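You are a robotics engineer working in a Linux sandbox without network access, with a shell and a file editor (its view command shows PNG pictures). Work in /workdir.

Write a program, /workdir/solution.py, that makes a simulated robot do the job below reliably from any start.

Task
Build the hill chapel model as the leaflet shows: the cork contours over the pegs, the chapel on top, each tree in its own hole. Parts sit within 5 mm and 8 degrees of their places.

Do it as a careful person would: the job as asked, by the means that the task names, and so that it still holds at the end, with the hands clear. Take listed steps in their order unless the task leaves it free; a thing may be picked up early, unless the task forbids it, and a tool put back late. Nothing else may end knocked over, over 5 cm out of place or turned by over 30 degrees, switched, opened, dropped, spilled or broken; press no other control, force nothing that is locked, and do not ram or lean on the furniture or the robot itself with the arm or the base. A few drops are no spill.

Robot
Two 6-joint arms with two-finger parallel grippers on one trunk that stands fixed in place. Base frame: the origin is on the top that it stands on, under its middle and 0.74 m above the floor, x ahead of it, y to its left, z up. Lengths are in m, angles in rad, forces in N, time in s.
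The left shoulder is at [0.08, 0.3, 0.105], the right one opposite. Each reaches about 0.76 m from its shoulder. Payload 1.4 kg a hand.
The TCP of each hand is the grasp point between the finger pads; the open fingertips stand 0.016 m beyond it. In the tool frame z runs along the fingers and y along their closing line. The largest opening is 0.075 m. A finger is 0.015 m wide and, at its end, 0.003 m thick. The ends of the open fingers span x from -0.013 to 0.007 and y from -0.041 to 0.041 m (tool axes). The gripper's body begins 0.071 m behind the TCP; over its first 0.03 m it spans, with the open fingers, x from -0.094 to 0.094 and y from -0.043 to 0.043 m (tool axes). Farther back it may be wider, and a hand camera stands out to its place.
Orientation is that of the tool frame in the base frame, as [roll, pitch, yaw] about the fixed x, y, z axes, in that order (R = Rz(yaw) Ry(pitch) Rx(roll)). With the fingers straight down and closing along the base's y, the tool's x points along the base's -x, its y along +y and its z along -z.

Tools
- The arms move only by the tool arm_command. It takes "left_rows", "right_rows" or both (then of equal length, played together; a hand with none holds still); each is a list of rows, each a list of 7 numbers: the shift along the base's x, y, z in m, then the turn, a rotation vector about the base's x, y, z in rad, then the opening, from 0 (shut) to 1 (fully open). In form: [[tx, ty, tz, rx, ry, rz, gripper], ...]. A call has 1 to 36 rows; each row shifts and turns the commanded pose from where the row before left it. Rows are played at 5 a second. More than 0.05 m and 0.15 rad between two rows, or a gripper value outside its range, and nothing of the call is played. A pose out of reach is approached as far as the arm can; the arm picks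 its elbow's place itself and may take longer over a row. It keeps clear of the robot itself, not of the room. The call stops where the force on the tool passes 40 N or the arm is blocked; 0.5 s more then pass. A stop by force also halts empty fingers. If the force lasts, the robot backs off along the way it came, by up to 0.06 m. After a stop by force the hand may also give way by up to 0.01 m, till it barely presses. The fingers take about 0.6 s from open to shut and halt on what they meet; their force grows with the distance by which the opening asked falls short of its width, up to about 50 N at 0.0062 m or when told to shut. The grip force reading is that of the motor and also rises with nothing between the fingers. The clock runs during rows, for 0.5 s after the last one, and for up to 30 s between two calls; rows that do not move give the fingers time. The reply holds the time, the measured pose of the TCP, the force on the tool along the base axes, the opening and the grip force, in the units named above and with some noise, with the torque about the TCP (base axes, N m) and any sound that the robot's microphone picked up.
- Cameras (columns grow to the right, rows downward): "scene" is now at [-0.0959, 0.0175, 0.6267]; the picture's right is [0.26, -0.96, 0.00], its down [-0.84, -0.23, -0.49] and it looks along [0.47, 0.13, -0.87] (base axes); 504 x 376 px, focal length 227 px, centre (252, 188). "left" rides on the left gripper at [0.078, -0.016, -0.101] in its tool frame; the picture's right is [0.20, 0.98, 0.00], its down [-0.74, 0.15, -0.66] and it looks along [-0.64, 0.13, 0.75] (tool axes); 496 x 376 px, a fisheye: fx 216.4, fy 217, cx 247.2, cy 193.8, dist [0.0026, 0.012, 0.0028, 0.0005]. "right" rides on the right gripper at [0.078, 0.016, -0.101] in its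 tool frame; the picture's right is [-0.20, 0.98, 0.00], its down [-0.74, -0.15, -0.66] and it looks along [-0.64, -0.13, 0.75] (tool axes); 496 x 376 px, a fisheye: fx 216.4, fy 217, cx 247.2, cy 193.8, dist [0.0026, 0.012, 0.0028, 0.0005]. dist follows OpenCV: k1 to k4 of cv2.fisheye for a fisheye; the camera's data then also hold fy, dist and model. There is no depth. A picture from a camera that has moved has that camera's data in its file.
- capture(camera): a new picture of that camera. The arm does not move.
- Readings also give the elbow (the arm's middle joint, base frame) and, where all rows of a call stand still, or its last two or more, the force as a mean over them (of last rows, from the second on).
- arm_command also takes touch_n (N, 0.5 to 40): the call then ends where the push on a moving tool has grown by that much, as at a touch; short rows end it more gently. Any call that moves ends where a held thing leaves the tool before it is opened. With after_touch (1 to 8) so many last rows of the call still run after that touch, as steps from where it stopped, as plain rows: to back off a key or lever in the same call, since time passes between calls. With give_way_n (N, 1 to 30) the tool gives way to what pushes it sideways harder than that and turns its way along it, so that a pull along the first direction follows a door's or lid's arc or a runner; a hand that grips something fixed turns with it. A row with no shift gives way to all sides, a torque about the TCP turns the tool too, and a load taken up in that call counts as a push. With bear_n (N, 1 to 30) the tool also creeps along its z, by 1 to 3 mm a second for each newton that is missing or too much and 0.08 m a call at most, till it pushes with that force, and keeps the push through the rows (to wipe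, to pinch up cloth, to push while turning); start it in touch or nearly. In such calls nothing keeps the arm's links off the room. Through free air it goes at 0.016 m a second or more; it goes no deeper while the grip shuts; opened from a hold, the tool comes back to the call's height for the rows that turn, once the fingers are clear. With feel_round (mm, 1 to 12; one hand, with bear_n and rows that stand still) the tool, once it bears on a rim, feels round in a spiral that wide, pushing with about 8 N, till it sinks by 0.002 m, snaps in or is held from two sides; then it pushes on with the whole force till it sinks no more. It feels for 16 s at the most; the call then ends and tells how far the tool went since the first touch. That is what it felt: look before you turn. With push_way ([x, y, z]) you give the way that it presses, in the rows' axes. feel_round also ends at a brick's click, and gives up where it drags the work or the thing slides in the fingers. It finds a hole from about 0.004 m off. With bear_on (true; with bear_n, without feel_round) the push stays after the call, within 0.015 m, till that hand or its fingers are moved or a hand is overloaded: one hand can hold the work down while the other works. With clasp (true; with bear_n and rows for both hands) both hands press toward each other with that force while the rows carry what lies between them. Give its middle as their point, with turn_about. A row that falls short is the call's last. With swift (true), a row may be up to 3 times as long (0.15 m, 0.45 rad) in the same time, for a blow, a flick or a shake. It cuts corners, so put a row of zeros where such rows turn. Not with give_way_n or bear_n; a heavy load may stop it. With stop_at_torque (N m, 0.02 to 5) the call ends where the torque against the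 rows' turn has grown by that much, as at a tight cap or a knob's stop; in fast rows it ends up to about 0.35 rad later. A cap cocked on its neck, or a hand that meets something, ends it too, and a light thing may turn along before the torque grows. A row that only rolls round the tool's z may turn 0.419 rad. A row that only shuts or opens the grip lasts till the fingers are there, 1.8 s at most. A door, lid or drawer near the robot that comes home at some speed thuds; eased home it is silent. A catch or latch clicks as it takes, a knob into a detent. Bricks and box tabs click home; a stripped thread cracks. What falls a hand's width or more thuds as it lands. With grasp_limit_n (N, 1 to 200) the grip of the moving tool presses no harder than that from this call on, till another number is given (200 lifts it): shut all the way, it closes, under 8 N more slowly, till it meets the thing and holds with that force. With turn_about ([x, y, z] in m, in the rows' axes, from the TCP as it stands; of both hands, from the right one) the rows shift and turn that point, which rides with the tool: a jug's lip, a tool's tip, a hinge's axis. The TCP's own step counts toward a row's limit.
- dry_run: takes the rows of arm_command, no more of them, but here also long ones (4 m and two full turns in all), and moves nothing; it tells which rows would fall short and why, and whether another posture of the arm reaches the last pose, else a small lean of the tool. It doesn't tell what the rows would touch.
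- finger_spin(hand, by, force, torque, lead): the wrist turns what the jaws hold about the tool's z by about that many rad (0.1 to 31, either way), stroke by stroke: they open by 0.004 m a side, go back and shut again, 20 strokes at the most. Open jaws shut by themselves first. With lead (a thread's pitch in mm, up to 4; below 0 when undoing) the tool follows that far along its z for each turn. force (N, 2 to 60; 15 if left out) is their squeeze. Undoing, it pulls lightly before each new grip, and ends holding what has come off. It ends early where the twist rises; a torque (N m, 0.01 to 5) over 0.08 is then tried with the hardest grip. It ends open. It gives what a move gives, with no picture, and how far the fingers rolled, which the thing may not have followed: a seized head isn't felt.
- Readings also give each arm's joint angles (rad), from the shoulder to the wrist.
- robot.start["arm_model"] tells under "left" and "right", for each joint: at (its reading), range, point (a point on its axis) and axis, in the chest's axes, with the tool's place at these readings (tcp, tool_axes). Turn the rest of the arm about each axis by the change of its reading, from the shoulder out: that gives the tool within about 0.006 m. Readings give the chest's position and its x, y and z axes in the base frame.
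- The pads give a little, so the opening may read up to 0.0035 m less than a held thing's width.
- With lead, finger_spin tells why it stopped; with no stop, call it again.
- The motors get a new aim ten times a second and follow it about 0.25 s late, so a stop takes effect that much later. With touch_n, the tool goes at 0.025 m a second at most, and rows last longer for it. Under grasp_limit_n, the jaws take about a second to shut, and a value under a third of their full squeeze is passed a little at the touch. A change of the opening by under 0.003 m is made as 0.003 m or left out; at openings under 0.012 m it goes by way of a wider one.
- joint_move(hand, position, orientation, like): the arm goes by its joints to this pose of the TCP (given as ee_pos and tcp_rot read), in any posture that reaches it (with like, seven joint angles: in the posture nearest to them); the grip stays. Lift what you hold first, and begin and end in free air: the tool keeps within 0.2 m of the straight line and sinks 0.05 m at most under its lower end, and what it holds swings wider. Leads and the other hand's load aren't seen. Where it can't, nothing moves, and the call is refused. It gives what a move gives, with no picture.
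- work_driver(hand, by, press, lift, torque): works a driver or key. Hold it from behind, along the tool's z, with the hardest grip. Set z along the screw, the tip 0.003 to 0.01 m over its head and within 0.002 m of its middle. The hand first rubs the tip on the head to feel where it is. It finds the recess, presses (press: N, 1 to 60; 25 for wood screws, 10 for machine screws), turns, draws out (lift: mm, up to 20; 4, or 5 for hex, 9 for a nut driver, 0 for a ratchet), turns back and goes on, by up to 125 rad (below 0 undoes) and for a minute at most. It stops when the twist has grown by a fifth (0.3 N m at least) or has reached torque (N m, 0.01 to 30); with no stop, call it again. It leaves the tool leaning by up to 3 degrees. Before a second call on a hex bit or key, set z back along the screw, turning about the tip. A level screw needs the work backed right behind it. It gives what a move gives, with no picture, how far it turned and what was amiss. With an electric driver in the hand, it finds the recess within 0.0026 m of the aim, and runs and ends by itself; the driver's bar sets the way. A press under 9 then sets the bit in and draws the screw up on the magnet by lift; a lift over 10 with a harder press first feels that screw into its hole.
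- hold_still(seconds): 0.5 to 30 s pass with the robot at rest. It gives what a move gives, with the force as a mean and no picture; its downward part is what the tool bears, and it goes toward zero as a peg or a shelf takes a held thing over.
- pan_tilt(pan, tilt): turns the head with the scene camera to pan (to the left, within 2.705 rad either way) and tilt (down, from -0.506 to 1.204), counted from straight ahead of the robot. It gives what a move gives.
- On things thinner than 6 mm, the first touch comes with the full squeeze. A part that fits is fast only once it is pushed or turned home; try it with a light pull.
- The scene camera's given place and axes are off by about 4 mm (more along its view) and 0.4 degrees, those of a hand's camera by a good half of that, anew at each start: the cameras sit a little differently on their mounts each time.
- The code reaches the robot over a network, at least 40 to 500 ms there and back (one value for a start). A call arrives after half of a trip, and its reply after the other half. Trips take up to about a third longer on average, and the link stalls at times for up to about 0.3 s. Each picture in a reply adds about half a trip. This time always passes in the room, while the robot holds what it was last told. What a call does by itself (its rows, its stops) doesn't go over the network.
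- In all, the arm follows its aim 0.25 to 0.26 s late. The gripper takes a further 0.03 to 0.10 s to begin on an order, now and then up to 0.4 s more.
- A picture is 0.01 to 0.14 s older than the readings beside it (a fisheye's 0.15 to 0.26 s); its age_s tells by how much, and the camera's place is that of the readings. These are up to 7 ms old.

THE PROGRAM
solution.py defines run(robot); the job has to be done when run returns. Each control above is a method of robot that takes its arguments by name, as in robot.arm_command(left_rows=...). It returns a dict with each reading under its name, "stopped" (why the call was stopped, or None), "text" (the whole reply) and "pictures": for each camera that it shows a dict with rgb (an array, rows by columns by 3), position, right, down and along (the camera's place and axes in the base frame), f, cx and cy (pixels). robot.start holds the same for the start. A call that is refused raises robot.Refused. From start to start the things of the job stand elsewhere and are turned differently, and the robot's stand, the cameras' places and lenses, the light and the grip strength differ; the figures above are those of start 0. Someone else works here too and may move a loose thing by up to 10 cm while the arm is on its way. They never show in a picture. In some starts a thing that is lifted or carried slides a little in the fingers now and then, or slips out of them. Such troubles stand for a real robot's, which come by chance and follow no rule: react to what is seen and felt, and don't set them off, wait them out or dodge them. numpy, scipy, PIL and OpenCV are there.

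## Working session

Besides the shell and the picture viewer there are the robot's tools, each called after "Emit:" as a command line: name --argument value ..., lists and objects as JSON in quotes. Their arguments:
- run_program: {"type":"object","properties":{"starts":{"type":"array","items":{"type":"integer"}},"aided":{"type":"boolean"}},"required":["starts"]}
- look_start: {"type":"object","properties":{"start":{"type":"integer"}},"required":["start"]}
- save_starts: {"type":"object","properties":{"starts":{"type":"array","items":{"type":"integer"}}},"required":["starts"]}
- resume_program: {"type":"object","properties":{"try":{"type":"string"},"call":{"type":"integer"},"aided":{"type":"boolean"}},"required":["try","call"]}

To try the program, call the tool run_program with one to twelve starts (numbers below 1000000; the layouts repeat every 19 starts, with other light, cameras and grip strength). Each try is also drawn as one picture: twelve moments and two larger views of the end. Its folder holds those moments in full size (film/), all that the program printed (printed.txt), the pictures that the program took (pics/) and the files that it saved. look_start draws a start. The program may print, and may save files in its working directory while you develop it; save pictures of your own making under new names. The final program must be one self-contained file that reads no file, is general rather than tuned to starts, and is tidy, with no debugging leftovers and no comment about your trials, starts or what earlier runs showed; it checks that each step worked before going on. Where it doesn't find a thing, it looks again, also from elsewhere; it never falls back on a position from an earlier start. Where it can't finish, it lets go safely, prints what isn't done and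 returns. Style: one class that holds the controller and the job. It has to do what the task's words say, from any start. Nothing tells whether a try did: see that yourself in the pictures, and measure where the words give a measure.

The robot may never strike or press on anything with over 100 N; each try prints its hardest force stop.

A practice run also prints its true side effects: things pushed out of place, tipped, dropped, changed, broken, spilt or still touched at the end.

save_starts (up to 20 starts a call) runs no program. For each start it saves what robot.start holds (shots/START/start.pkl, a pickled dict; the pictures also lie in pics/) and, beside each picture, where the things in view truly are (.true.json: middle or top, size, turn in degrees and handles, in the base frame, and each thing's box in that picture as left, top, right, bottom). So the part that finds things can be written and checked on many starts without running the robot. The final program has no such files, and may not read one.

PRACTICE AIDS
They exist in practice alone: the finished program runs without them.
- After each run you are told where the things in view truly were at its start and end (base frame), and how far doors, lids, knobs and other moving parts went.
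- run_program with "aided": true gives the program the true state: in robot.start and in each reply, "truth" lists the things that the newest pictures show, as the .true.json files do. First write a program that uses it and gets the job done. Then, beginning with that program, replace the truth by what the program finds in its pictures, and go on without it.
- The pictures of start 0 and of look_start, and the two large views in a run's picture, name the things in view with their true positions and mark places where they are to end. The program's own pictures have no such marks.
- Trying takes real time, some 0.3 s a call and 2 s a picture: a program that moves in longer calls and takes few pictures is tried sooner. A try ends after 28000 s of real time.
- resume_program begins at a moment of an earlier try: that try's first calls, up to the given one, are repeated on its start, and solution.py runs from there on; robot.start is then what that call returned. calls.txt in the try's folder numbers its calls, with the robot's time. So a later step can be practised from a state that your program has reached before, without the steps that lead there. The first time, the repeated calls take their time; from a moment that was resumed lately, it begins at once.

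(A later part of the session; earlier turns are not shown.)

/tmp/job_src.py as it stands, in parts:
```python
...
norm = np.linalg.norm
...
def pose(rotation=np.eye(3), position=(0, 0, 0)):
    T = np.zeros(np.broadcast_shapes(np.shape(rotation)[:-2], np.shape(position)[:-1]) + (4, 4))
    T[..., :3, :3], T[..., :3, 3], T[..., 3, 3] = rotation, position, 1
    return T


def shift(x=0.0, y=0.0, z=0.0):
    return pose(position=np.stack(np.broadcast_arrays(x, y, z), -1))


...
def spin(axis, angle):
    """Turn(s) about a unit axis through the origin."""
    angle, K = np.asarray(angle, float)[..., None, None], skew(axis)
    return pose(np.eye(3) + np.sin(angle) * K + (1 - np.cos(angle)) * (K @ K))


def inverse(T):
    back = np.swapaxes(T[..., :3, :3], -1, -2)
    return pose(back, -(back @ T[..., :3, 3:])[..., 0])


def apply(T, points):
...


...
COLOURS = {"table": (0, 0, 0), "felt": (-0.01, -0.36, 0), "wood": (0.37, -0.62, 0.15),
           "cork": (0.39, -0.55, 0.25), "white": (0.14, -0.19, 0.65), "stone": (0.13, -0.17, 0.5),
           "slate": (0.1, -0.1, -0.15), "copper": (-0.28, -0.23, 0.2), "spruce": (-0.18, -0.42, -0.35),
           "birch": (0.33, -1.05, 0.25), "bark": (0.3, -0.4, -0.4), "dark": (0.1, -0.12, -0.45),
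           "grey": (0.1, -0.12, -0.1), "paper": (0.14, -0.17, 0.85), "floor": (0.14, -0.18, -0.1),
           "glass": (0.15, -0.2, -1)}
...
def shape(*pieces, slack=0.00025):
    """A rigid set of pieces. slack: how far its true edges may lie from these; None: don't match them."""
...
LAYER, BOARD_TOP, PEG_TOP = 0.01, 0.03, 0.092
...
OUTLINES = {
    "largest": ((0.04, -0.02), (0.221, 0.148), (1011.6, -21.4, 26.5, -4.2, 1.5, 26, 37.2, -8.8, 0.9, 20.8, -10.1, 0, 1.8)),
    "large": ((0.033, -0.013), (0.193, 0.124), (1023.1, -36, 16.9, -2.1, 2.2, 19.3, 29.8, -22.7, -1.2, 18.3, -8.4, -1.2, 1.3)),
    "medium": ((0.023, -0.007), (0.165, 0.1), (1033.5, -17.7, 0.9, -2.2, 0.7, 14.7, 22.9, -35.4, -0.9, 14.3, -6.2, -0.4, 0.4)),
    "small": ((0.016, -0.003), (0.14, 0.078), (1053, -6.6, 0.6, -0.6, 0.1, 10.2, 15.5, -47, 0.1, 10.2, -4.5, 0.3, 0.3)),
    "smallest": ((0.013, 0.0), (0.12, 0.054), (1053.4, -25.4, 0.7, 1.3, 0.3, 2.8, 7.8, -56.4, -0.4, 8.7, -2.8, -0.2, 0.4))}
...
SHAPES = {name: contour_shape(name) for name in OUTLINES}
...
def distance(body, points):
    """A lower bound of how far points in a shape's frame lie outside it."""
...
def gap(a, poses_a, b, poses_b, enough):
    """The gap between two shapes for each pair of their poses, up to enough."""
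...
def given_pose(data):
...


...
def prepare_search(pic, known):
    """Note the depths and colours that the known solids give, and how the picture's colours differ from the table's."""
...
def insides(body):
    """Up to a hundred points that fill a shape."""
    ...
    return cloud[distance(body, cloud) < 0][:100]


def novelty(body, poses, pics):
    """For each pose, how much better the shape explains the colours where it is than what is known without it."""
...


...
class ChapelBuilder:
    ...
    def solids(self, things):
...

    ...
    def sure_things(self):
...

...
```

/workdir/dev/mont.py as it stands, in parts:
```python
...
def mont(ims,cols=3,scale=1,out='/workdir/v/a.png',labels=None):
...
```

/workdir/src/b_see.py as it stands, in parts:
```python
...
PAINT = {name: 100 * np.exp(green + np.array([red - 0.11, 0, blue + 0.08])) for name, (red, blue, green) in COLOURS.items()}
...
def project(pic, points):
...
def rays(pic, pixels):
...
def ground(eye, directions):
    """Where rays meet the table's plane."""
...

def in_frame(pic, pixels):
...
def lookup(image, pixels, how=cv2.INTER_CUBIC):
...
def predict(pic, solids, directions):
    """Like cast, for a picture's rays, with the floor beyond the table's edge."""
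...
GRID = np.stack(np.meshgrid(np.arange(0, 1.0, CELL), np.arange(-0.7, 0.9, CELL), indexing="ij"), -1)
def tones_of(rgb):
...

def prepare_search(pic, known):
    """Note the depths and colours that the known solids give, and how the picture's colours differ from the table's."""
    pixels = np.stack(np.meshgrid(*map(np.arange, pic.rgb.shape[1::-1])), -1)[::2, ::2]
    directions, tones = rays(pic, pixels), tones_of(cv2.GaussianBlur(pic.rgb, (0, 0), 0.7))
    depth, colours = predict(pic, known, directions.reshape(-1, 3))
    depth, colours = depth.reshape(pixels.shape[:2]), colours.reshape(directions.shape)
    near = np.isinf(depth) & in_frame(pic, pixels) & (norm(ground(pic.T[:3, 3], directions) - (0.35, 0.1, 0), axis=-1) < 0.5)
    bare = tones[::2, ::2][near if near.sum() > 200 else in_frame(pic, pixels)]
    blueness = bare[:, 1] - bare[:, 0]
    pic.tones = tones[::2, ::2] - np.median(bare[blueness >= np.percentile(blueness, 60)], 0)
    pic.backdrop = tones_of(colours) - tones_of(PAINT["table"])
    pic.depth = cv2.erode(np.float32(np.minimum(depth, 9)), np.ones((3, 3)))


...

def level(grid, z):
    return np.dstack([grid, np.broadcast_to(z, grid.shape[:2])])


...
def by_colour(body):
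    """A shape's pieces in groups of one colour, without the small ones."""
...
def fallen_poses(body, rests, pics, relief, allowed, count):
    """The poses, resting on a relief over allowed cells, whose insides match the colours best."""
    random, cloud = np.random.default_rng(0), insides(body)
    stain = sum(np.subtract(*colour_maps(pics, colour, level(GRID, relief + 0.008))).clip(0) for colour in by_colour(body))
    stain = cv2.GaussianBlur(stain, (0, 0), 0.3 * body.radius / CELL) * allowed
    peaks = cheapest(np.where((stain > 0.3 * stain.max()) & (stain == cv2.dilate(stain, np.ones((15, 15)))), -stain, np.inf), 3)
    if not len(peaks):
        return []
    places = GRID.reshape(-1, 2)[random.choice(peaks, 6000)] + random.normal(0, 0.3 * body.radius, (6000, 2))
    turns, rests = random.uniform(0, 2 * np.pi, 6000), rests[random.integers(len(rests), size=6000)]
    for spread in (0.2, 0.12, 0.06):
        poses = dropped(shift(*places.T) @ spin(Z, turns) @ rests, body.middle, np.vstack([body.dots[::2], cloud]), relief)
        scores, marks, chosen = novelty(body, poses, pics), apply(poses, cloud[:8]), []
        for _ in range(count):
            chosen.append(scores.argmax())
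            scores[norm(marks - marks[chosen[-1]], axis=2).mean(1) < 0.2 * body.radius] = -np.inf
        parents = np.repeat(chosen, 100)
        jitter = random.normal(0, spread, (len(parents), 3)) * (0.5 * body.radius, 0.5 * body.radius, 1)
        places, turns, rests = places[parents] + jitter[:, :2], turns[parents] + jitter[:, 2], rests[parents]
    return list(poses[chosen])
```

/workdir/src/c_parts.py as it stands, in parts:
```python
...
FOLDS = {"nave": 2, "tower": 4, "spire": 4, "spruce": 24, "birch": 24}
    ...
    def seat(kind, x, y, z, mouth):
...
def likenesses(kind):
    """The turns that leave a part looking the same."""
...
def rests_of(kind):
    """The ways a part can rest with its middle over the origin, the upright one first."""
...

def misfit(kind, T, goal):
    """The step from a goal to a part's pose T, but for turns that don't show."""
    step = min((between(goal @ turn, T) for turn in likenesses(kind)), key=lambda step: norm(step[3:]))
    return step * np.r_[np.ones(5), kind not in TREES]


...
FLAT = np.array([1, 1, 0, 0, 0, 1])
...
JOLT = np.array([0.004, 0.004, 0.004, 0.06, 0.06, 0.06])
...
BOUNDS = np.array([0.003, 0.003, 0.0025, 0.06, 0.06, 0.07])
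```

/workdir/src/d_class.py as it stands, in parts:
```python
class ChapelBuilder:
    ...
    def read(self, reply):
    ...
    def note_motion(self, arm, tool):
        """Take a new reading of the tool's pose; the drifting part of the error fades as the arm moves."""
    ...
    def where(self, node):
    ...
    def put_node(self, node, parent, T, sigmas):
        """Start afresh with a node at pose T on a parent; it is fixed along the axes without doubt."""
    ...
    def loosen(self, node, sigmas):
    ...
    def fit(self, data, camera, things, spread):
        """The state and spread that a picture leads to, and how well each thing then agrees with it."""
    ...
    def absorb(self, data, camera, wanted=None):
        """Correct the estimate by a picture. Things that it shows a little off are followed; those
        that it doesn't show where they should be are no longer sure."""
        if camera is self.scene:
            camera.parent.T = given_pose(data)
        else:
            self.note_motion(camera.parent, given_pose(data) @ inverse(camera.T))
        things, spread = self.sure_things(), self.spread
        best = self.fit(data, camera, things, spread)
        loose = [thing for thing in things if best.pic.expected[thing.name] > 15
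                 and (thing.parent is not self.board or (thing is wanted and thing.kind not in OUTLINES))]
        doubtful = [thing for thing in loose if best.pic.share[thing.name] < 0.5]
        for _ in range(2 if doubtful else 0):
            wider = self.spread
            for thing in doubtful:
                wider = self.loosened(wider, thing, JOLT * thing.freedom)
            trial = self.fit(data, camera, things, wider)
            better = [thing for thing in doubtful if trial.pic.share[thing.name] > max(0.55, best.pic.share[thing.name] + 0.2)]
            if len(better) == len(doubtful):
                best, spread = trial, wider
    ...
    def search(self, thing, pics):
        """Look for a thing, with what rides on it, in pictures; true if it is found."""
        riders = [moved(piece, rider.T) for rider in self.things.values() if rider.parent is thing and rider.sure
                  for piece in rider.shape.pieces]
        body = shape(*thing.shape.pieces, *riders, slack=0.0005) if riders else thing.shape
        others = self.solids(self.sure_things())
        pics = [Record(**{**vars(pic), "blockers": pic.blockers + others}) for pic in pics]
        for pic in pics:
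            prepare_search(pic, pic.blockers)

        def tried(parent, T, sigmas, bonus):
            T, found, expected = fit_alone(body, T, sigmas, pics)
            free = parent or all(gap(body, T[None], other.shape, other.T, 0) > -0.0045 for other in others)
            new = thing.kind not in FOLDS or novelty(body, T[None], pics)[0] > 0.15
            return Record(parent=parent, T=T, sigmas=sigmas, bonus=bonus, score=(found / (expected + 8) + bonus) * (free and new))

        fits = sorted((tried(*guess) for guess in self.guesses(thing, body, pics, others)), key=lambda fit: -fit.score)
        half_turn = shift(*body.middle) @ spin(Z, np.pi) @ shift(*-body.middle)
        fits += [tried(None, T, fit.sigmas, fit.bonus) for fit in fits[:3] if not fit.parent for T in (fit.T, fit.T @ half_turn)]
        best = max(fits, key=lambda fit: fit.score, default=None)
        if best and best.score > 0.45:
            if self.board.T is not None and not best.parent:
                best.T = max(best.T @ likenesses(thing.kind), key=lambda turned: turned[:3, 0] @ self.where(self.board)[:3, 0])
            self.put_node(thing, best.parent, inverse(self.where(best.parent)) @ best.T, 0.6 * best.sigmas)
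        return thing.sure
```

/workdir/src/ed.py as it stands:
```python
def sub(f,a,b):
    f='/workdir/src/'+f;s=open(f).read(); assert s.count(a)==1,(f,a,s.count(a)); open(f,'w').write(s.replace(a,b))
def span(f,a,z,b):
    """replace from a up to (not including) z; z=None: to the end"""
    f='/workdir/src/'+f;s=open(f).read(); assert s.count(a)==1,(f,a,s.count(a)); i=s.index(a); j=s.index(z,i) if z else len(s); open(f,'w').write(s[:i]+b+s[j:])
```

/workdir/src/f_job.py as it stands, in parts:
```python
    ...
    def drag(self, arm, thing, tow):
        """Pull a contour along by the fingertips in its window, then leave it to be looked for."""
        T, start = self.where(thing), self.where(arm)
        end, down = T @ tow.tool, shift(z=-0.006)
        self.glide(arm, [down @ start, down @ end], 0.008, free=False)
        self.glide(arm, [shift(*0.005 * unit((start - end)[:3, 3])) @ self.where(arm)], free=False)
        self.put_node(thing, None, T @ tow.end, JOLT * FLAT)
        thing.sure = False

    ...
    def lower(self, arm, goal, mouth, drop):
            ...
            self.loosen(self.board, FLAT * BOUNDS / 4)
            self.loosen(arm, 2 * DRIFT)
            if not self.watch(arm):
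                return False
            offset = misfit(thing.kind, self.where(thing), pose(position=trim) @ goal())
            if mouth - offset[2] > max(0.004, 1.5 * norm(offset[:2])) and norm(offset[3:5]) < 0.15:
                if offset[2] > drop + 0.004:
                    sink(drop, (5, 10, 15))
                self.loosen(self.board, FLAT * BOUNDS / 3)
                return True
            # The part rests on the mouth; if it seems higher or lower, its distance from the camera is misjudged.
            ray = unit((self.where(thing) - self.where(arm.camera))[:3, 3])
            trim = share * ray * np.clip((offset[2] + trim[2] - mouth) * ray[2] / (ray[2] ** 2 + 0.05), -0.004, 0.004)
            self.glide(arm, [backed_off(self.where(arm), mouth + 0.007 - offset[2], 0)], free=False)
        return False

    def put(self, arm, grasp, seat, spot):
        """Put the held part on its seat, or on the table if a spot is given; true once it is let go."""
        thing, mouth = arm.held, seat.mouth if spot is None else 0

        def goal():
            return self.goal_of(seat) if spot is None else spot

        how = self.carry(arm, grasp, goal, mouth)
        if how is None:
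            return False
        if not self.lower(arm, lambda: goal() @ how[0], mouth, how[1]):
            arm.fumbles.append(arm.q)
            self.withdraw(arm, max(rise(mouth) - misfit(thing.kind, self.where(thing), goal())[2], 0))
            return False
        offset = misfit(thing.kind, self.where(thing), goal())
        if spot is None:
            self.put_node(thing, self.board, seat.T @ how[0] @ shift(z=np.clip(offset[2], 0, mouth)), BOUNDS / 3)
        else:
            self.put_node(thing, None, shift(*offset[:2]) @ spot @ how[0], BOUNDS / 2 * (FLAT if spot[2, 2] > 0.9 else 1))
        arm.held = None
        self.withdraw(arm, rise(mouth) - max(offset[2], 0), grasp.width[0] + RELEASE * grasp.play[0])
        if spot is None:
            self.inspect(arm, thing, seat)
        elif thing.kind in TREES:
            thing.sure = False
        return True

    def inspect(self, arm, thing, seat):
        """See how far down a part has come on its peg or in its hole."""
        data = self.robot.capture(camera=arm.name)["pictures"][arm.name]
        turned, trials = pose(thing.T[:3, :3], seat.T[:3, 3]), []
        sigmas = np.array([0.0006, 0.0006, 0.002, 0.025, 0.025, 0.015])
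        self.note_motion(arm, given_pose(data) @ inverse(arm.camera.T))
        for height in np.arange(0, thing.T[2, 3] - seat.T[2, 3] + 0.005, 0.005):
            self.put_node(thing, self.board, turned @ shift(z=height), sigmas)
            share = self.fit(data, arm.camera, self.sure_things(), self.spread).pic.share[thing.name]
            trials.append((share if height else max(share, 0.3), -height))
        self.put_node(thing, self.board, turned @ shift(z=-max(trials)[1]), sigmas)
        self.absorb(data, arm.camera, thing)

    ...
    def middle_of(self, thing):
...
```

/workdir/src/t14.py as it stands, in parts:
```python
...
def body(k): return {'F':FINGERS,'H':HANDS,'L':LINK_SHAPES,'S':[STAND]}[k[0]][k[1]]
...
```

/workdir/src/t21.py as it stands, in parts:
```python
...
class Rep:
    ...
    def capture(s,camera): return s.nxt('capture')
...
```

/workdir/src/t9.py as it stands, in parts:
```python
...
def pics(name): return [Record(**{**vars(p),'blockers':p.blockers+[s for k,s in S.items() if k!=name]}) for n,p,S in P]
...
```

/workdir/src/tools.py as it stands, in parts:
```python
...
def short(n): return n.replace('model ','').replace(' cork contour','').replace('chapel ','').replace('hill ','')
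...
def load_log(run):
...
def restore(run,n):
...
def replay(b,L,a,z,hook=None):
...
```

```bash
cd /workdir/src; for f in t36 t37 t38 t39 t42; do echo "--- $f"; cat $f.py | cut -c1-220; done; grep -h -c DROP ../runs/0{19,20,21}_*/log.txt | tr '\n' ' '; grep -l "DROP" ../runs/*/log.txt | tr '\n' ' '
```

```text
--- t36
from t34 import *
np.set_printoptions(precision=1,linewidth=220)
g=GRASPS['spire'];cases=[failure(s,'spire') for s in(23,38,47,51,54,58,76)]
b=restore('016_start43',int(sorted(glob.glob('/workdir/runs/016_start43/state*'))[-1][-7:-4]));cases.append((b,b.things['spire'],0))
def test(h,yaw,lean):
    out=[]
    for b,t,_ in cases:
        best=np.inf
        for y in {yaw,-yaw}:
          for l in {lean,-lean}:
            n=len(ALL_TILTS);heads=np.repeat([0,np.pi,np.pi/2,-np.pi/2],n)
            L=spin(Z,heads)@spin(X,np.radians(l))@spin(Z,-heads)
            G=Record(T=shift(z=h/1e3+.018*np.sin(np.radians(abs(l))))@spin(Z,np.radians(y))@L@g.T,width=g.width+.004*(yaw>0)-.00068*max(h-8,0),play=g.play*.8,cost=g.cost)
            best=min(best,min(b.ways(a,'spire',G,b.where(t),0,b.obstacles(t),False)[0].min() for a in b.arms))
        out.append(best)
    print(h,yaw,lean,np.array(out),flush=True)
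for h in(0,10,20):
    for yaw,lean in((0,0),(15,0),(30,0),(45,0),(0,10),(0,20),(15,10)): test(h,yaw,lean)
--- t37
from t34 import *
np.set_printoptions(precision=2,linewidth=220)
for s in(29,39):
  for care in(1,.3):
    b,t,seat=failure(s,'smallest');a=b.arms[1];T=b.where(t);b.care=care;nv=b.things['nave'];others=b.obstacles(t,nv);takes=b.options(t.kind,T,0,others,False);print(s,care,takes.min(1),np.flatnonzero(np.isfinite(takes[1])
    print('relay',b.relay(t,seat,GRASPS[t.kind],takes,others)[0],'nave',b.takes(nv).min(1),b.plan(nv,b.seat_of(nv),[Record(thing=t,tow=None)]) is not None)
--- t38
from t34 import *
np.set_printoptions(precision=2,linewidth=220)
for s in(49,54):
    b,t,seat=failure(s,'largest');T=b.where(t);sm=b.things['small'];print(s,T[:2,3])
    print('small takes',b.takes(sm).min(1),'plan',b.plan(sm,b.seat_of(sm),[t]) is not None)
    for others in(b.obstacles(t),b.obstacles(t,sm),b.obstacles(*b.loose_parts())):
        print('hooks',[b.ways(a,t.kind,HOOKS,T,0,others,False)[0].min() for a in b.arms],b.plan_tow(t,seat,others) is not None)
    steps,poses=towed(t.shape,T);room=np.minimum.accumulate(b.room_at(t,poses.reshape(-1,4,4),others).reshape(poses.shape[:2]),1);print(b.room_at(t,T[None],others));print((room*1e3).round().T)
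    for d in(0,.01,.02,.03): print(d,[b.ways(a,t.kind,HOOKS,shift(-d)@T,0,[],False,c)[0].min() for a in b.arms for c in(1,.3)])
--- t39
from t31 import *
np.set_printoptions(precision=3,linewidth=220)
ims=[]
for s in(41,42,45,51,52,53,55,56):
    run=f'016_start{s}';ls=[l.split() for l in open(f'/workdir/runs/{run}/log.txt') if 'NO PLAN birch' in l]
    if not ls: continue
    n=int(ls[0][0]);name=' '.join(ls[0][4:6]);b=rest(run,n);t=b.things[name];T=b.where(t);L=pickle.load(open(f'/workdir/runs/{run}/log.pkl','rb'))
    m=b.middle_of(t);tr=min([x for r in L[n-3:n+6] for x in r[2].get('truth',[]) if 'birch' in x['name']],key=lambda x:norm(x['centre']-m))
    seat=b.seat_of(t)
    print(s,name,m,T[:3,2],tr['centre'],tr['tilt'],tr['yaw'],tr['size'],'depth',b.depth_of(t),'takes',b.takes(t).min(1),'alone',b.options(t.kind,T,0,[],False).min(1))
    im=top(b,480,[Record(shape=t.shape,T=T,col=(0,0,255))])[:440,100:];cv2.putText(im,str(s),(5,20),0,.7,(0,0,255));ims.append(im)
mont(ims,4,1,'/workdir/v/c35.png')
--- t42
from tools import *
for d in sorted(glob.glob(f'/workdir/runs/{sys.argv[1]}*')):
    L=pickle.load(open(d+'/log.pkl','rb'));C={};out=[];ages=[]
    for arm in SIDES:
        s=L[0][2];tool=pose(Rotation.from_euler("xyz",s[arm+"_tcp_rot"]).as_matrix(),s[arm+"_ee_pos"]);C[arm]=inverse(tool)@given_pose(s['pictures'][arm])
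    for n,(name,kw,r) in enumerate(L):
        if name=='capture' and kw['camera']!='scene' and L[n-1][0]=='arm_command':
            a=kw['camera'];p=r['pictures'][a];s=L[n-1][2]
            tool=pose(Rotation.from_euler("xyz",s[a+"_tcp_rot"]).as_matrix(),s[a+"_ee_pos"])
            e=between(tool,given_pose(p)@inverse(C[a]));out.append((norm(e[:3])*1e3,n));ages.append(p.get('age_s'))
    o=np.array(out);print(os.path.basename(d),'age',np.percentile(ages,[0,50,100]),'moved',np.percentile(o[:,0],[50,75,90,97]).round(2),[(round(a,1),n) for a,n in sorted(out)[-5:]])
    if d.endswith('68'): print(L[381][2]['text'],L[381][1]['left_rows'][-4:],L[382][2],sep='\n')
0 0 0 0 0 0 0 3 4 2 1 2 1 4 4 3 4 2 0 ../runs/021_start76/log.txt ../runs/021_start77/log.txt ../runs/021_start78/log.txt ../runs/021_start79/log.txt ../runs/021_start80/log.txt ../runs/021_start81/log.txt ../runs/021_start82/log.txt ../runs/021_start83/log.txt ../runs/021_start84/log.txt ../runs/021_start85/log.txt ../runs/021_start86/log.txt 
```

```bash
cd /workdir/src; cp -r /workdir/src /workdir/bak/src06; python3 - <<'E'
from ed import *
sub('c_parts.py','''def misfit(kind, T, goal):''','''def laid_down(kind, T):
    """The pose nearest to T in which a part rests on the table."""
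    rests = (rests_of(kind)[:, None] @ likenesses(kind)).reshape(-1, 4, 4)
    rest = rests[(rests[:, 2, :3] @ T[2, :3]).argmax()]
    turn, middle = T[:3, :3] @ rest[:3, :3].T, apply(T, SHAPES[kind].middle[None])[0]
    return shift(*middle[:2]) @ spin(Z, np.arctan2(turn[1, 0] - turn[0, 1], turn[0, 0] + turn[1, 1])) @ rest


def misfit(kind, T, goal):''')
sub('d_class.py','''            free = parent or all(gap(body, T[None], other.shape, other.T, 0) > -0.0045 for other in others)
            new = thing.kind not in FOLDS or novelty(body, T[None], pics)[0] > 0.15
            return Record(parent=parent, T=T, sigmas=sigmas, bonus=bonus, score=(found / (expected + 8) + bonus) * (free and new))
''','''            free = parent or all(gap(body, T[None], other.shape, other.T, 0) > -0.0045 for other in others)
            sunk = sum(distance(other.shape, apply(inverse(other.T) @ T, insides(body))) < -0.002 for other in others)
            new = thing.kind not in FOLDS or novelty(body, T[None], pics)[0] > 0.15
            possible = free and new and np.mean(sunk) < 0.15 and apply(T, body.middle[None])[0, 2] > 0.003
            return Record(parent=parent, T=T, sigmas=sigmas, bonus=bonus, score=(found / (expected + 8) + bonus) * possible)
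''')
sub('d_class.py','''        best = max(fits, key=lambda fit: fit.score, default=None)
        if best and best.score > 0.45:
''','''        best = max(fits, key=lambda fit: fit.score, default=None)
        if best and best.sigmas[2] and not best.parent:
            flat = tried(None, laid_down(thing.kind, best.T), JOLT * FLAT, best.bonus + 0.1)
            best = flat if flat.score > best.score else best
        if best and best.score > 0.45:
''')
sub('d_class.py','''        loose = [thing for thing in things if best.pic.expected[thing.name] > 15
                 and (thing.parent is not self.board or (thing is wanted and thing.kind not in OUTLINES))]
''','''        loose = [thing for thing in things if best.pic.expected[thing.name] > 15 and (thing.parent is not self.board or thing is wanted)]
''')
sub('f_job.py','''        self.put_node(thing, None, T @ tow.end, JOLT * FLAT)''','''        self.put_node(thing, None, laid_down(thing.kind, T @ tow.end), JOLT * FLAT)''')
sub('f_job.py','''                self.loosen(self.board, FLAT * BOUNDS / 3)
                self.inspect(arm, thing, seat)
''','''                self.loosen(self.board, FLAT * BOUNDS / 3)
                self.inspect(arm, thing, seat, seat.T, seat.mouth)
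''')
sub('f_job.py','''    def inspect(self, arm, thing, seat):
        """See how far down a part has come on its peg or in its hole."""
        data = self.robot.capture(camera=arm.name)["pictures"][arm.name]
        turned, trials = pose(thing.T[:3, :3], seat.T[:3, 3]), []
        sigmas = np.array([0.0006, 0.0006, 0.002, 0.025, 0.025, 0.015])
        self.note_motion(arm, given_pose(data) @ inverse(arm.camera.T))
        for height in np.arange(0, thing.T[2, 3] - seat.T[2, 3] + 0.005, 0.005):
            self.put_node(thing, self.board, turned @ shift(z=height), sigmas)
''','''    def inspect(self, arm, thing, home, highest):
        """See how far down toward its home pose on the baseboard a part has come."""
        data, trials = self.robot.capture(camera=arm.name)["pictures"][arm.name], []
        sigmas = np.array([0.0006, 0.0006, 0.002, 0.025, 0.025, 0.015])
        self.note_motion(arm, given_pose(data) @ inverse(arm.camera.T))
        for height in np.arange(0, highest + 0.005, 0.005):
            self.put_node(thing, self.board, home @ shift(z=height), sigmas)
''')
sub('f_job.py','''        self.put_node(thing, self.board, turned @ shift(z=-max(trials)[1]), sigmas)''','''        self.put_node(thing, self.board, home @ shift(z=-max(trials)[1]), sigmas)''')
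sub('f_job.py','''self.inspect(arm, thing, seat, seat.T, seat.mouth)''','''self.inspect(arm, thing, seat.T, seat.mouth)''')
sub('f_job.py','''        if spot is None:
            self.inspect(arm, thing, seat)
''','''        if spot is None:
            self.inspect(arm, thing, seat.T @ how[0], np.clip(offset[2], 0, mouth))
''')
E
cat > t45.py <<'E'
# replay the search after each deliberate drop / slip
from tools import *
import re
def cases(pattern,kinds):
    for d in sorted(glob.glob(f'/workdir/runs/{pattern}*')):
        lines=open(d+'/log.txt').read().split('\n');name=None
        for l in lines:
            m=re.search(r'DROP (\S+( \d)?) (\w+) at',l)
            if m: name=m[1]
            if name and re.search(r' find '+name+'$',l):
                if name.split()[0] in kinds: yield os.path.basename(d),int(l.split()[0]),name
                name=None
def setup(run,n,name):
    b=restore(run,n);L=load_log(run);t=b.things[name];pics=[];truth=None
    for k in range(n+1,len(L)):
        call,kw,r=L[k]
        if call=='capture':
            c=kw['camera'];cam=b.scene if c=='scene' else [a for a in b.arms if a.name==c][0].camera
            pics.append(b.absorb(r['pictures'][c],cam))
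            truth=truth or next((x for x in r.get('truth',[]) if short(x['name'])==name),None)
        else:
            break
    return b,t,pics,truth,L,k
def one(case):
    run,n,name=case;b,t,pics,truth,L,k=setup(*case);t0=time.process_time()
    ok=b.search(t,pics);m=b.middle_of(t)
    if truth is None: return f'{run} {n} {name} no truth {ok} {m}'
    return '%s %d %-8s true %s tilt %3.0f | %s err %s tilt %.0f %s %s %.0fs'%(run,n,name,np.round(np.array(truth['centre'])*1e3),truth.get('tilt',0),ok,np.round((m-truth['centre'])*1e3),np.degrees(np.arccos(min(1,b.where(t)[2,2]))),getattr(t.parent,'name',''),t.freedom*1,time.process_time()-t0)
if __name__=='__main__':
    from multiprocessing import Pool
    cs=[c for p in sys.argv[1:] for c in cases(p,OUTLINES)]
    with Pool(2) as p:
        for s in p.imap(one,cs): print(s,flush=True)
E
export OMP_NUM_THREADS=1; time python3 t45.py 021
```

```text
021_start76 45 large    true [262. 152.  27.] tilt  13 | True err [-1.  1. -0.] tilt 13  [1 1 1 1 1 1] 5s
021_start76 133 small    true [606. 350.   5.] tilt   0 | True err [-1.  2.  0.] tilt 0  [1 1 0 0 0 1] 4s
021_start77 21 small    true [419.  49.   5.] tilt   0 | True err [ 5. -3.  0.] tilt 0  [1 1 0 0 0 1] 4s
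021_start77 78 largest  true [ 466. -108.   73.] tilt  32 | True err [ 6. -3. -0.] tilt 32  [1 1 1 1 1 1] 5s
021_start78 130 smallest true [383. -41.   5.] tilt   0 | True err [4. 4. 0.] tilt 0  [1 1 0 0 0 1] 4s
021_start79 105 small    true [424. 227.  65.] tilt   0 | False err [-13.   6.  97.] tilt 1  [1 1 1 1 1 1] 4s
021_start80 71 medium   true [378. 185.  55.] tilt   0 | True err [ 3. 11.  0.] tilt 0  [1 1 1 1 1 1] 4s
021_start81 42 large    true [400. 241.  83.] tilt  39 | True err [ 6. -2.  1.] tilt 39  [1 1 1 1 1 1] 5s
021_start82 68 medium   true [252.  -7.   5.] tilt   0 | True err [2. 1. 0.] tilt 0  [1 1 0 0 0 1] 5s
021_start82 147 smallest true [328. -50.   5.] tilt   0 | True err [ 2. -0.  0.] tilt 0  [1 1 0 0 0 1] 4s
021_start83 62 large    true [398. 245.  84.] tilt  38 | True err [-1. -2.  0.] tilt 38  [1 1 1 1 1 1] 5s
021_start83 148 small    true [613. 309.   5.] tilt   0 | True err [-0. -2.  0.] tilt 0  [1 1 0 0 0 1] 4s
021_start84 48 large    true [388. 254.  78.] tilt   6 | True err [3. 2. 1.] tilt 6 baseboard [1 1 1 1 1 1] 5s
021_start84 136 smallest true [303. -72.   5.] tilt   0 | True err [4. 1. 0.] tilt 0  [1 1 0 0 0 1] 4s
021_start85 18 largest  true [581. 524.   5.] tilt   0 | True err [ 5. -0.  0.] tilt 0  [1 1 0 0 0 1] 5s
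021_start85 127 small    true [487. 290.  52.] tilt  22 | True err [ 5. -0. -1.] tilt 21  [1 1 1 1 1 1] 5s
021_start86 48 large    true [180.  90.   5.] tilt   0 | True err [-4. -2.  0.] tilt 0  [1 1 0 0 0 1] 5s
real	0m50.975s
user	1m31.063s
sys	0m1.792s
```

```bash
cd /workdir/src; cat > t46.py <<'E'
from t45 import *
b,t,pics,truth,L,k=setup('021_start79',105,'small')
for n in(109,111):
    replay(b,L,n-2,n,lambda n,pic,r:pics.append(pic))
others=b.solids(b.sure_things());ims=[]
def lines_of(tones): return norm([cv2.Sobel(np.float32(tones), -1, *order) for order in ((0, 1), (1, 0))], axis=(0, 3))
for pic in pics:
    prepare_search(pic,pic.blockers+others)
    a=np.minimum(lines_of(pic.tones)/.8,1);k=cv2.dilate(lines_of(pic.backdrop),np.ones((3,3)))<.3
    ims.append(cv2.resize(np.uint8(255*np.dstack([a*k,a*k,a]))[:188,:248],None,fx=2,fy=2))
mont(ims,4,1,'/workdir/v/c39.png')
E
python3 t46.py
```

```text
(no output)
```

View /workdir/v/c39.png

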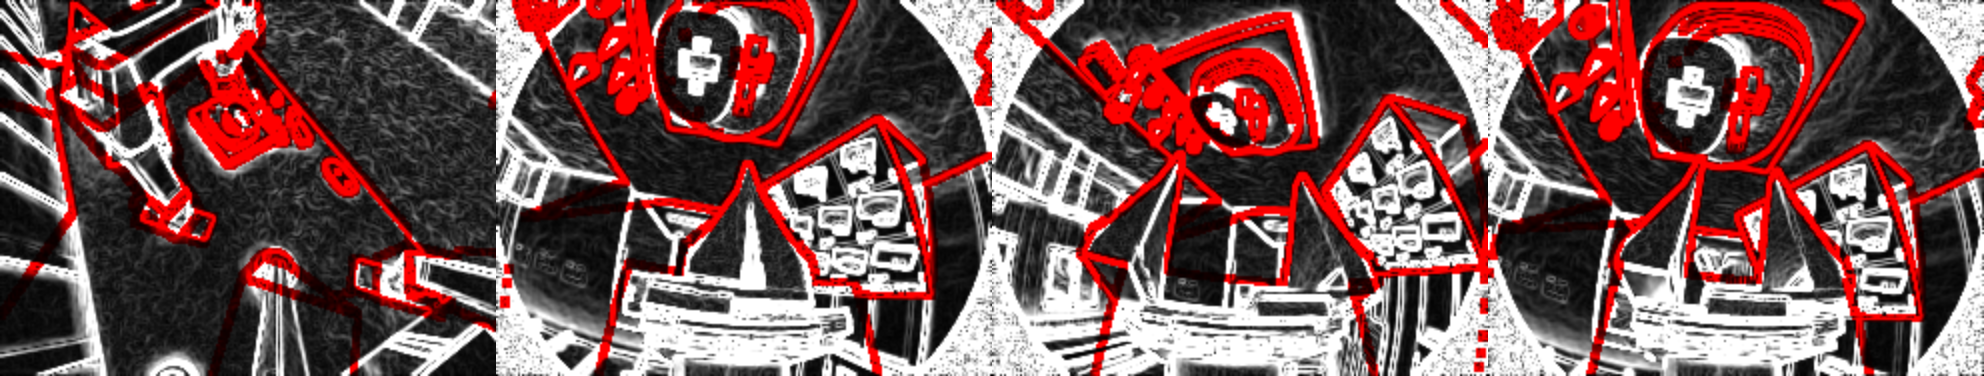

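```bash
cd /workdir/src; python3 - <<'E'
from ed import *
span('b_see.py','def prepare_search(pic, known):','def level(grid, z):','''def lines_of(tones):
    return norm([cv2.Sobel(np.float32(tones), -1, *order) for order in ((0, 1), (1, 0))], axis=(0, 3))


def prepare_search(pic, known):
    """Note, at half size, the depths and colours that the known solids give, how the picture's colours
    differ from the table's, and the lines in it that nothing known explains."""
    pixels = np.stack(np.meshgrid(*map(np.arange, pic.rgb.shape[1::-1])), -1)[::2, ::2]
    directions, tones = rays(pic, pixels), tones_of(cv2.GaussianBlur(pic.rgb, (0, 0), 0.7))
    depth, colours = predict(pic, known, directions.reshape(-1, 3))
    depth, colours = depth.reshape(pixels.shape[:2]), colours.reshape(directions.shape)
    near = np.isinf(depth) & in_frame(pic, pixels) & (norm(ground(pic.T[:3, 3], directions) - (0.35, 0.1, 0), axis=-1) < 0.5)
    bare = tones[::2, ::2][near if near.sum() > 200 else in_frame(pic, pixels)]
    blueness = bare[:, 1] - bare[:, 0]
    pic.tones = tones[::2, ::2] - np.median(bare[blueness >= np.percentile(blueness, 60)], 0)
    pic.backdrop = tones_of(colours) - tones_of(PAINT["table"])
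    pic.depth = cv2.erode(np.float32(np.minimum(depth, 9)), np.ones((3, 3)))
    pic.lines = np.minimum(lines_of(pic.tones), 1) * (cv2.dilate(lines_of(pic.backdrop), np.ones((3, 3))) < 0.3)


def sampled(pics, images, points):
    """The mean of the pictures' half-size images at a 2D array of points; nearer views count more."""
    total, weights = 0, 1e-6
    for pic, image in zip(pics, images):
        pixels, ranges = project(pic, points), norm(points - pic.T[:3, 3], axis=-1)
        weight = (in_frame(pic, pixels) & (ranges < lookup(pic.depth, pixels / 2, cv2.INTER_NEAREST) + 0.003)) / ranges ** 2
        total, weights = total + weight.T * lookup(image, pixels / 2, cv2.INTER_LINEAR).T, weights + weight.T
    return np.float32(total / weights).swapaxes(-1, -2)


def colour_maps(pics, colour, points):
    """How far the pictures show a colour at points, and how far what lies behind them."""
    def odds(tones, mean):
        return np.exp(-0.5 * (((tones - mean) / (abs(mean) * (0.2, 0.2, 0) + (0.045, 0.045, 0.4))) ** 2).sum(-1))

    pairs = [np.dstack([odds(pic.tones, np.subtract(COLOURS[colour], (0, 0, 0.15))), odds(pic.tones, pic.backdrop)]) for pic in pics]
    return sampled(pics, [pair / (pair.sum(2, keepdims=True) + 0.03) for pair in pairs], points)


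''')
sub('b_see.py','''    """The poses, resting on a relief over allowed cells, whose insides match the colours best."""
    random, cloud = np.random.default_rng(0), insides(body)
    stain = sum(np.subtract(*colour_maps(pics, colour, level(GRID, relief + 0.008))).clip(0) for colour in by_colour(body))
''','''    """The poses, resting on a relief over allowed cells, that match the colours and, for cork, the lines best."""
    def lines(points):
        return sampled(pics, [pic.lines for pic in pics], points) * ("cork" in by_colour(body))

    random, cloud, surface = np.random.default_rng(0), insides(body), level(GRID, relief + 0.008)
    stain = sum(np.subtract(*colour_maps(pics, colour, surface)).clip(0) for colour in by_colour(body))
    stain += lines(surface) * (relief > BOARD_TOP + LAYER / 2)
''')
sub('b_see.py','''        scores, marks, chosen = novelty(body, poses, pics), apply(poses, cloud[:8]), []
''','''        scores = novelty(body, poses, pics) + 2 * (lines(apply(poses, body.dots[::2])).mean(1) - lines(apply(poses, cloud)).mean(1))
        marks, chosen = apply(poses, cloud[:8]), []
''')
E
cat ed.py; grep -n "def level" b_see.py; export OMP_NUM_THREADS=1; time python3 t45.py 021
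```

```text
def sub(f,a,b):
    f='/workdir/src/'+f;s=open(f).read(); assert s.count(a)==1,(f,a,s.count(a)); open(f,'w').write(s.replace(a,b))
def span(f,a,z,b):
    """replace from a up to (not including) z; z=None: to the end"""
    f='/workdir/src/'+f;s=open(f).read(); assert s.count(a)==1,(f,a,s.count(a)); i=s.index(a); j=s.index(z,i) if z else len(s); open(f,'w').write(s[:i]+b+s[j:])
264:def level(grid, z):
021_start76 45 large    true [262. 152.  27.] tilt  13 | True err [-1.  1. -0.] tilt 14  [1 1 1 1 1 1] 6s
021_start76 133 small    true [606. 350.   5.] tilt   0 | True err [-1.  2.  0.] tilt 0  [1 1 0 0 0 1] 4s
021_start77 21 small    true [419.  49.   5.] tilt   0 | True err [ 5. -3.  0.] tilt 0  [1 1 0 0 0 1] 4s
021_start77 78 largest  true [ 466. -108.   73.] tilt  32 | True err [ 6. -3. -0.] tilt 32  [1 1 1 1 1 1] 5s
021_start78 130 smallest true [383. -41.   5.] tilt   0 | True err [4. 4. 0.] tilt 0  [1 1 0 0 0 1] 4s
021_start79 105 small    true [424. 227.  65.] tilt   0 | True err [ 9. -8.  0.] tilt 1  [1 1 1 1 1 1] 5s
021_start80 71 medium   true [378. 185.  55.] tilt   0 | True err [ 3. 11.  0.] tilt 0  [1 1 1 1 1 1] 5s
021_start81 42 large    true [400. 241.  83.] tilt  39 | True err [ 6. -2.  1.] tilt 39  [1 1 1 1 1 1] 5s
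021_start82 68 medium   true [252.  -7.   5.] tilt   0 | True err [2. 1. 0.] tilt 0  [1 1 0 0 0 1] 5s
021_start82 147 smallest true [328. -50.   5.] tilt   0 | True err [ 2. -0.  0.] tilt 0  [1 1 0 0 0 1] 4s
021_start83 62 large    true [398. 245.  84.] tilt  38 | True err [-1. -2.  0.] tilt 38  [1 1 1 1 1 1] 6s
021_start83 148 small    true [613. 309.   5.] tilt   0 | True err [-0. -2.  0.] tilt 0  [1 1 0 0 0 1] 5s
021_start84 48 large    true [388. 254.  78.] tilt   6 | True err [3. 2. 1.] tilt 6 baseboard [1 1 1 1 1 1] 5s
021_start84 136 smallest true [303. -72.   5.] tilt   0 | True err [4. 1. 0.] tilt 0  [1 1 0 0 0 1] 4s
021_start85 18 largest  true [581. 524.   5.] tilt   0 | True err [ 5. -0.  0.] tilt 0  [1 1 0 0 0 1] 6s
021_start85 127 small    true [487. 290.  52.] tilt  22 | True err [ 5. -0. -0.] tilt 22  [1 1 1 1 1 1] 5s
021_start86 48 large    true [180.  90.   5.] tilt   0 | True err [-4. -2.  0.] tilt 0  [1 1 0 0 0 1] 6s
real	0m54.585s
user	1m38.801s
sys	0m1.666s
```

```bash
cd /workdir/runs; for d in 00[6-9]* 01* 020*; do [ -f $d/log.txt ] && grep -n "STOPPED" $d/log.txt | grep -v "force" | cut -c1-170 | sed "s/^/$d /"; done | head -40
```

```text
013_start2 88: 64    99       STOPPED stopped in row 10 (left hand): the held thing left the tool; the commanded pose is now the measured one
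014_start8 184:143   266       STOPPED stopped in row 7 (left hand): the held thing left the tool; the commanded pose is now the measured one
017_start0 96: 97   209 STOPPED stopped in row 1 (left hand): the held thing left the tool; the commanded pose is now the measured one
017_start6 112:115   228 STOPPED stopped in row 1 (left hand): the held thing left the tool; the commanded pose is now the measured one
018_start66 33: 16    46   STOPPED stopped in row 6 (left hand): the held thing left the tool; the commanded pose is now the measured one
018_start66 82: 53   100       STOPPED stopped in row 1 (left hand): the held thing left the tool; the commanded pose is now the measured one
```

```bash
cd /workdir/runs; for p in 013_start2:88 014_start8:184 017_start0:96 017_start6:112 018_start66:33 018_start66:82; do d=${p%:*}; n=${p#*:}; echo "== $d pinches before: $(head -$n $d/log.txt | grep -c ' pinch [lr]')"; head -$n $d/log.txt | grep ' pinch [lr]' | awk '{printf "%s@%s ", $5,$2}'; echo; sed -n "$((n-4)),$((n))p" $d/log.txt | cut -c1-150; done; echo; for d in 01[3-8]*; do echo -n "$d:$(grep -c ' pinch [lr]' $d/log.txt) "; done
```

```text
== 013_start2 pinches before: 0

 61    93     settle -0.1 -0.1 1.5 0.1 -0.1 -0.1 => -0.1 -0.1 1.5 0.1 -0.1 -0.1 n 0 F [-0. -1.  3.]
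 63    97     glide 0.7 -0.7 -1.4 -0.0 -0.1 -0.0 F [-0.  1. -2.] open 44.5
 63    97   put left medium at (0.000, 0.000)
 63    97     carry left
 64    99       STOPPED stopped in row 10 (left hand): the held thing left the tool; the commanded pose is now the measured one
== 014_start8 pinches before: 0

140   259     settle 0.9 0.5 0.9 0.0 -0.2 0.1 => 0.9 0.5 0.9 0.0 -0.2 0.1 n 0 F [-0. -1.  1.]
142   264     glide 1.2 1.4 -3.5 0.4 0.4 0.1 F [ 2. -2. -2.] open 52.8
142   264   put left smallest at (0.000, 0.000)
142   264     carry left
143   266       STOPPED stopped in row 7 (left hand): the held thing left the tool; the commanded pose is now the measured one
== 017_start0 pinches before: 0

 92   203   look 0.93 spire 90/90 | upd -0.7 0.9 0.2 -0.1 -0.0 -0.1
 93   205   settle -0.5 -2.9 1.1 -0.1 -0.0 -0.1 => -0.5 -0.8 -0.1 0.5 -0.1 0.6 n 1 F [ 2. -1.  1.]
 94   206   glide -0.4 -1.3 3.1 0.1 -0.1 0.0 F [ 3. -2.  2.] open 51.4
 95   207   settle -0.4 -1.3 3.1 0.1 -0.1 0.0 => -0.4 -0.4 -1.1 0.4 -0.3 0.1 n 1 F [ 6. -2.  1.]
 97   209 STOPPED stopped in row 1 (left hand): the held thing left the tool; the commanded pose is now the measured one
== 017_start6 pinches before: 0

109   222   look 0.87 spire 96/99 | upd -0.9 -0.0 0.3 -0.0 -0.1 -0.2
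111   224   settle 1.7 3.2 2.4 0.0 -0.3 0.1 => 1.3 0.7 1.9 -0.8 -0.4 -0.6 n 2 F [4. 0. 0.]
112   226   glide 0.5 1.5 1.8 -0.2 -0.2 0.1 F [9. 2. 1.] open 51.2
113   226   settle 0.6 1.5 1.8 -0.2 -0.2 0.1 => 0.5 0.1 -0.1 -0.7 -0.4 -0.2 n 1 F [4. 1. 1.]
115   228 STOPPED stopped in row 1 (left hand): the held thing left the tool; the commanded pose is now the measured one
== 018_start66 pinches before: 1
largest@43 
 13    42     settle 0.5 -1.1 -0.6 0.0 -0.6 -0.2 => 0.5 -1.1 -0.6 0.0 -0.6 -0.2 n 0 F 0
 14    43     glide -0.2 -0.2 0.6 0.0 0.0 -0.1 F [-2. -2.  4.] open 52.0
 14    43     settle -0.2 -0.2 0.6 0.0 0.0 -0.1 => -0.2 -0.2 0.6 0.0 0.0 -0.1 n 0 F [-2. -2.  4.]
 14    43   pinch left largest
 16    46   STOPPED stopped in row 6 (left hand): the held thing left the tool; the commanded pose is now the measured one
== 018_start66 pinches before: 3
largest@43 largest@61 large@96 
 50    96   pinch left large
 52   100   glide 1.5 0.2 -2.5 0.2 0.1 0.5 F [ 0.  1. -3.] open 58.9
 52   100   put left large at (0.000, 0.000)
 52   100     carry left
 53   100       STOPPED stopped in row 1 (left hand): the held thing left the tool; the commanded pose is now the measured one

013_start0:0 013_start2:0 013_start5:0 014_start10:0 014_start12:0 014_start16:0 014_start17:0 014_start19:0 014_start21:0 014_start25:0 014_start26:0 014_start27:0 014_start6:0 014_start7:0 014_start8:0 015_start0:0 016_start39:2 016_start41:11 016_start42:14 016_start43:11 016_start45:10 016_start47:19 016_start49:14 016_start51:12 016_start52:12 016_start53:13 016_start55:11 016_start56:13 017_start0:0 017_start6:0 018_start58:17 018_start59:20 018_start60:20 018_start62:20 018_start63:15 018_start65:17 018_start66:16 018_start68:17 018_start69:15 018_start70:14 018_start71:16 018_start75:16 
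```

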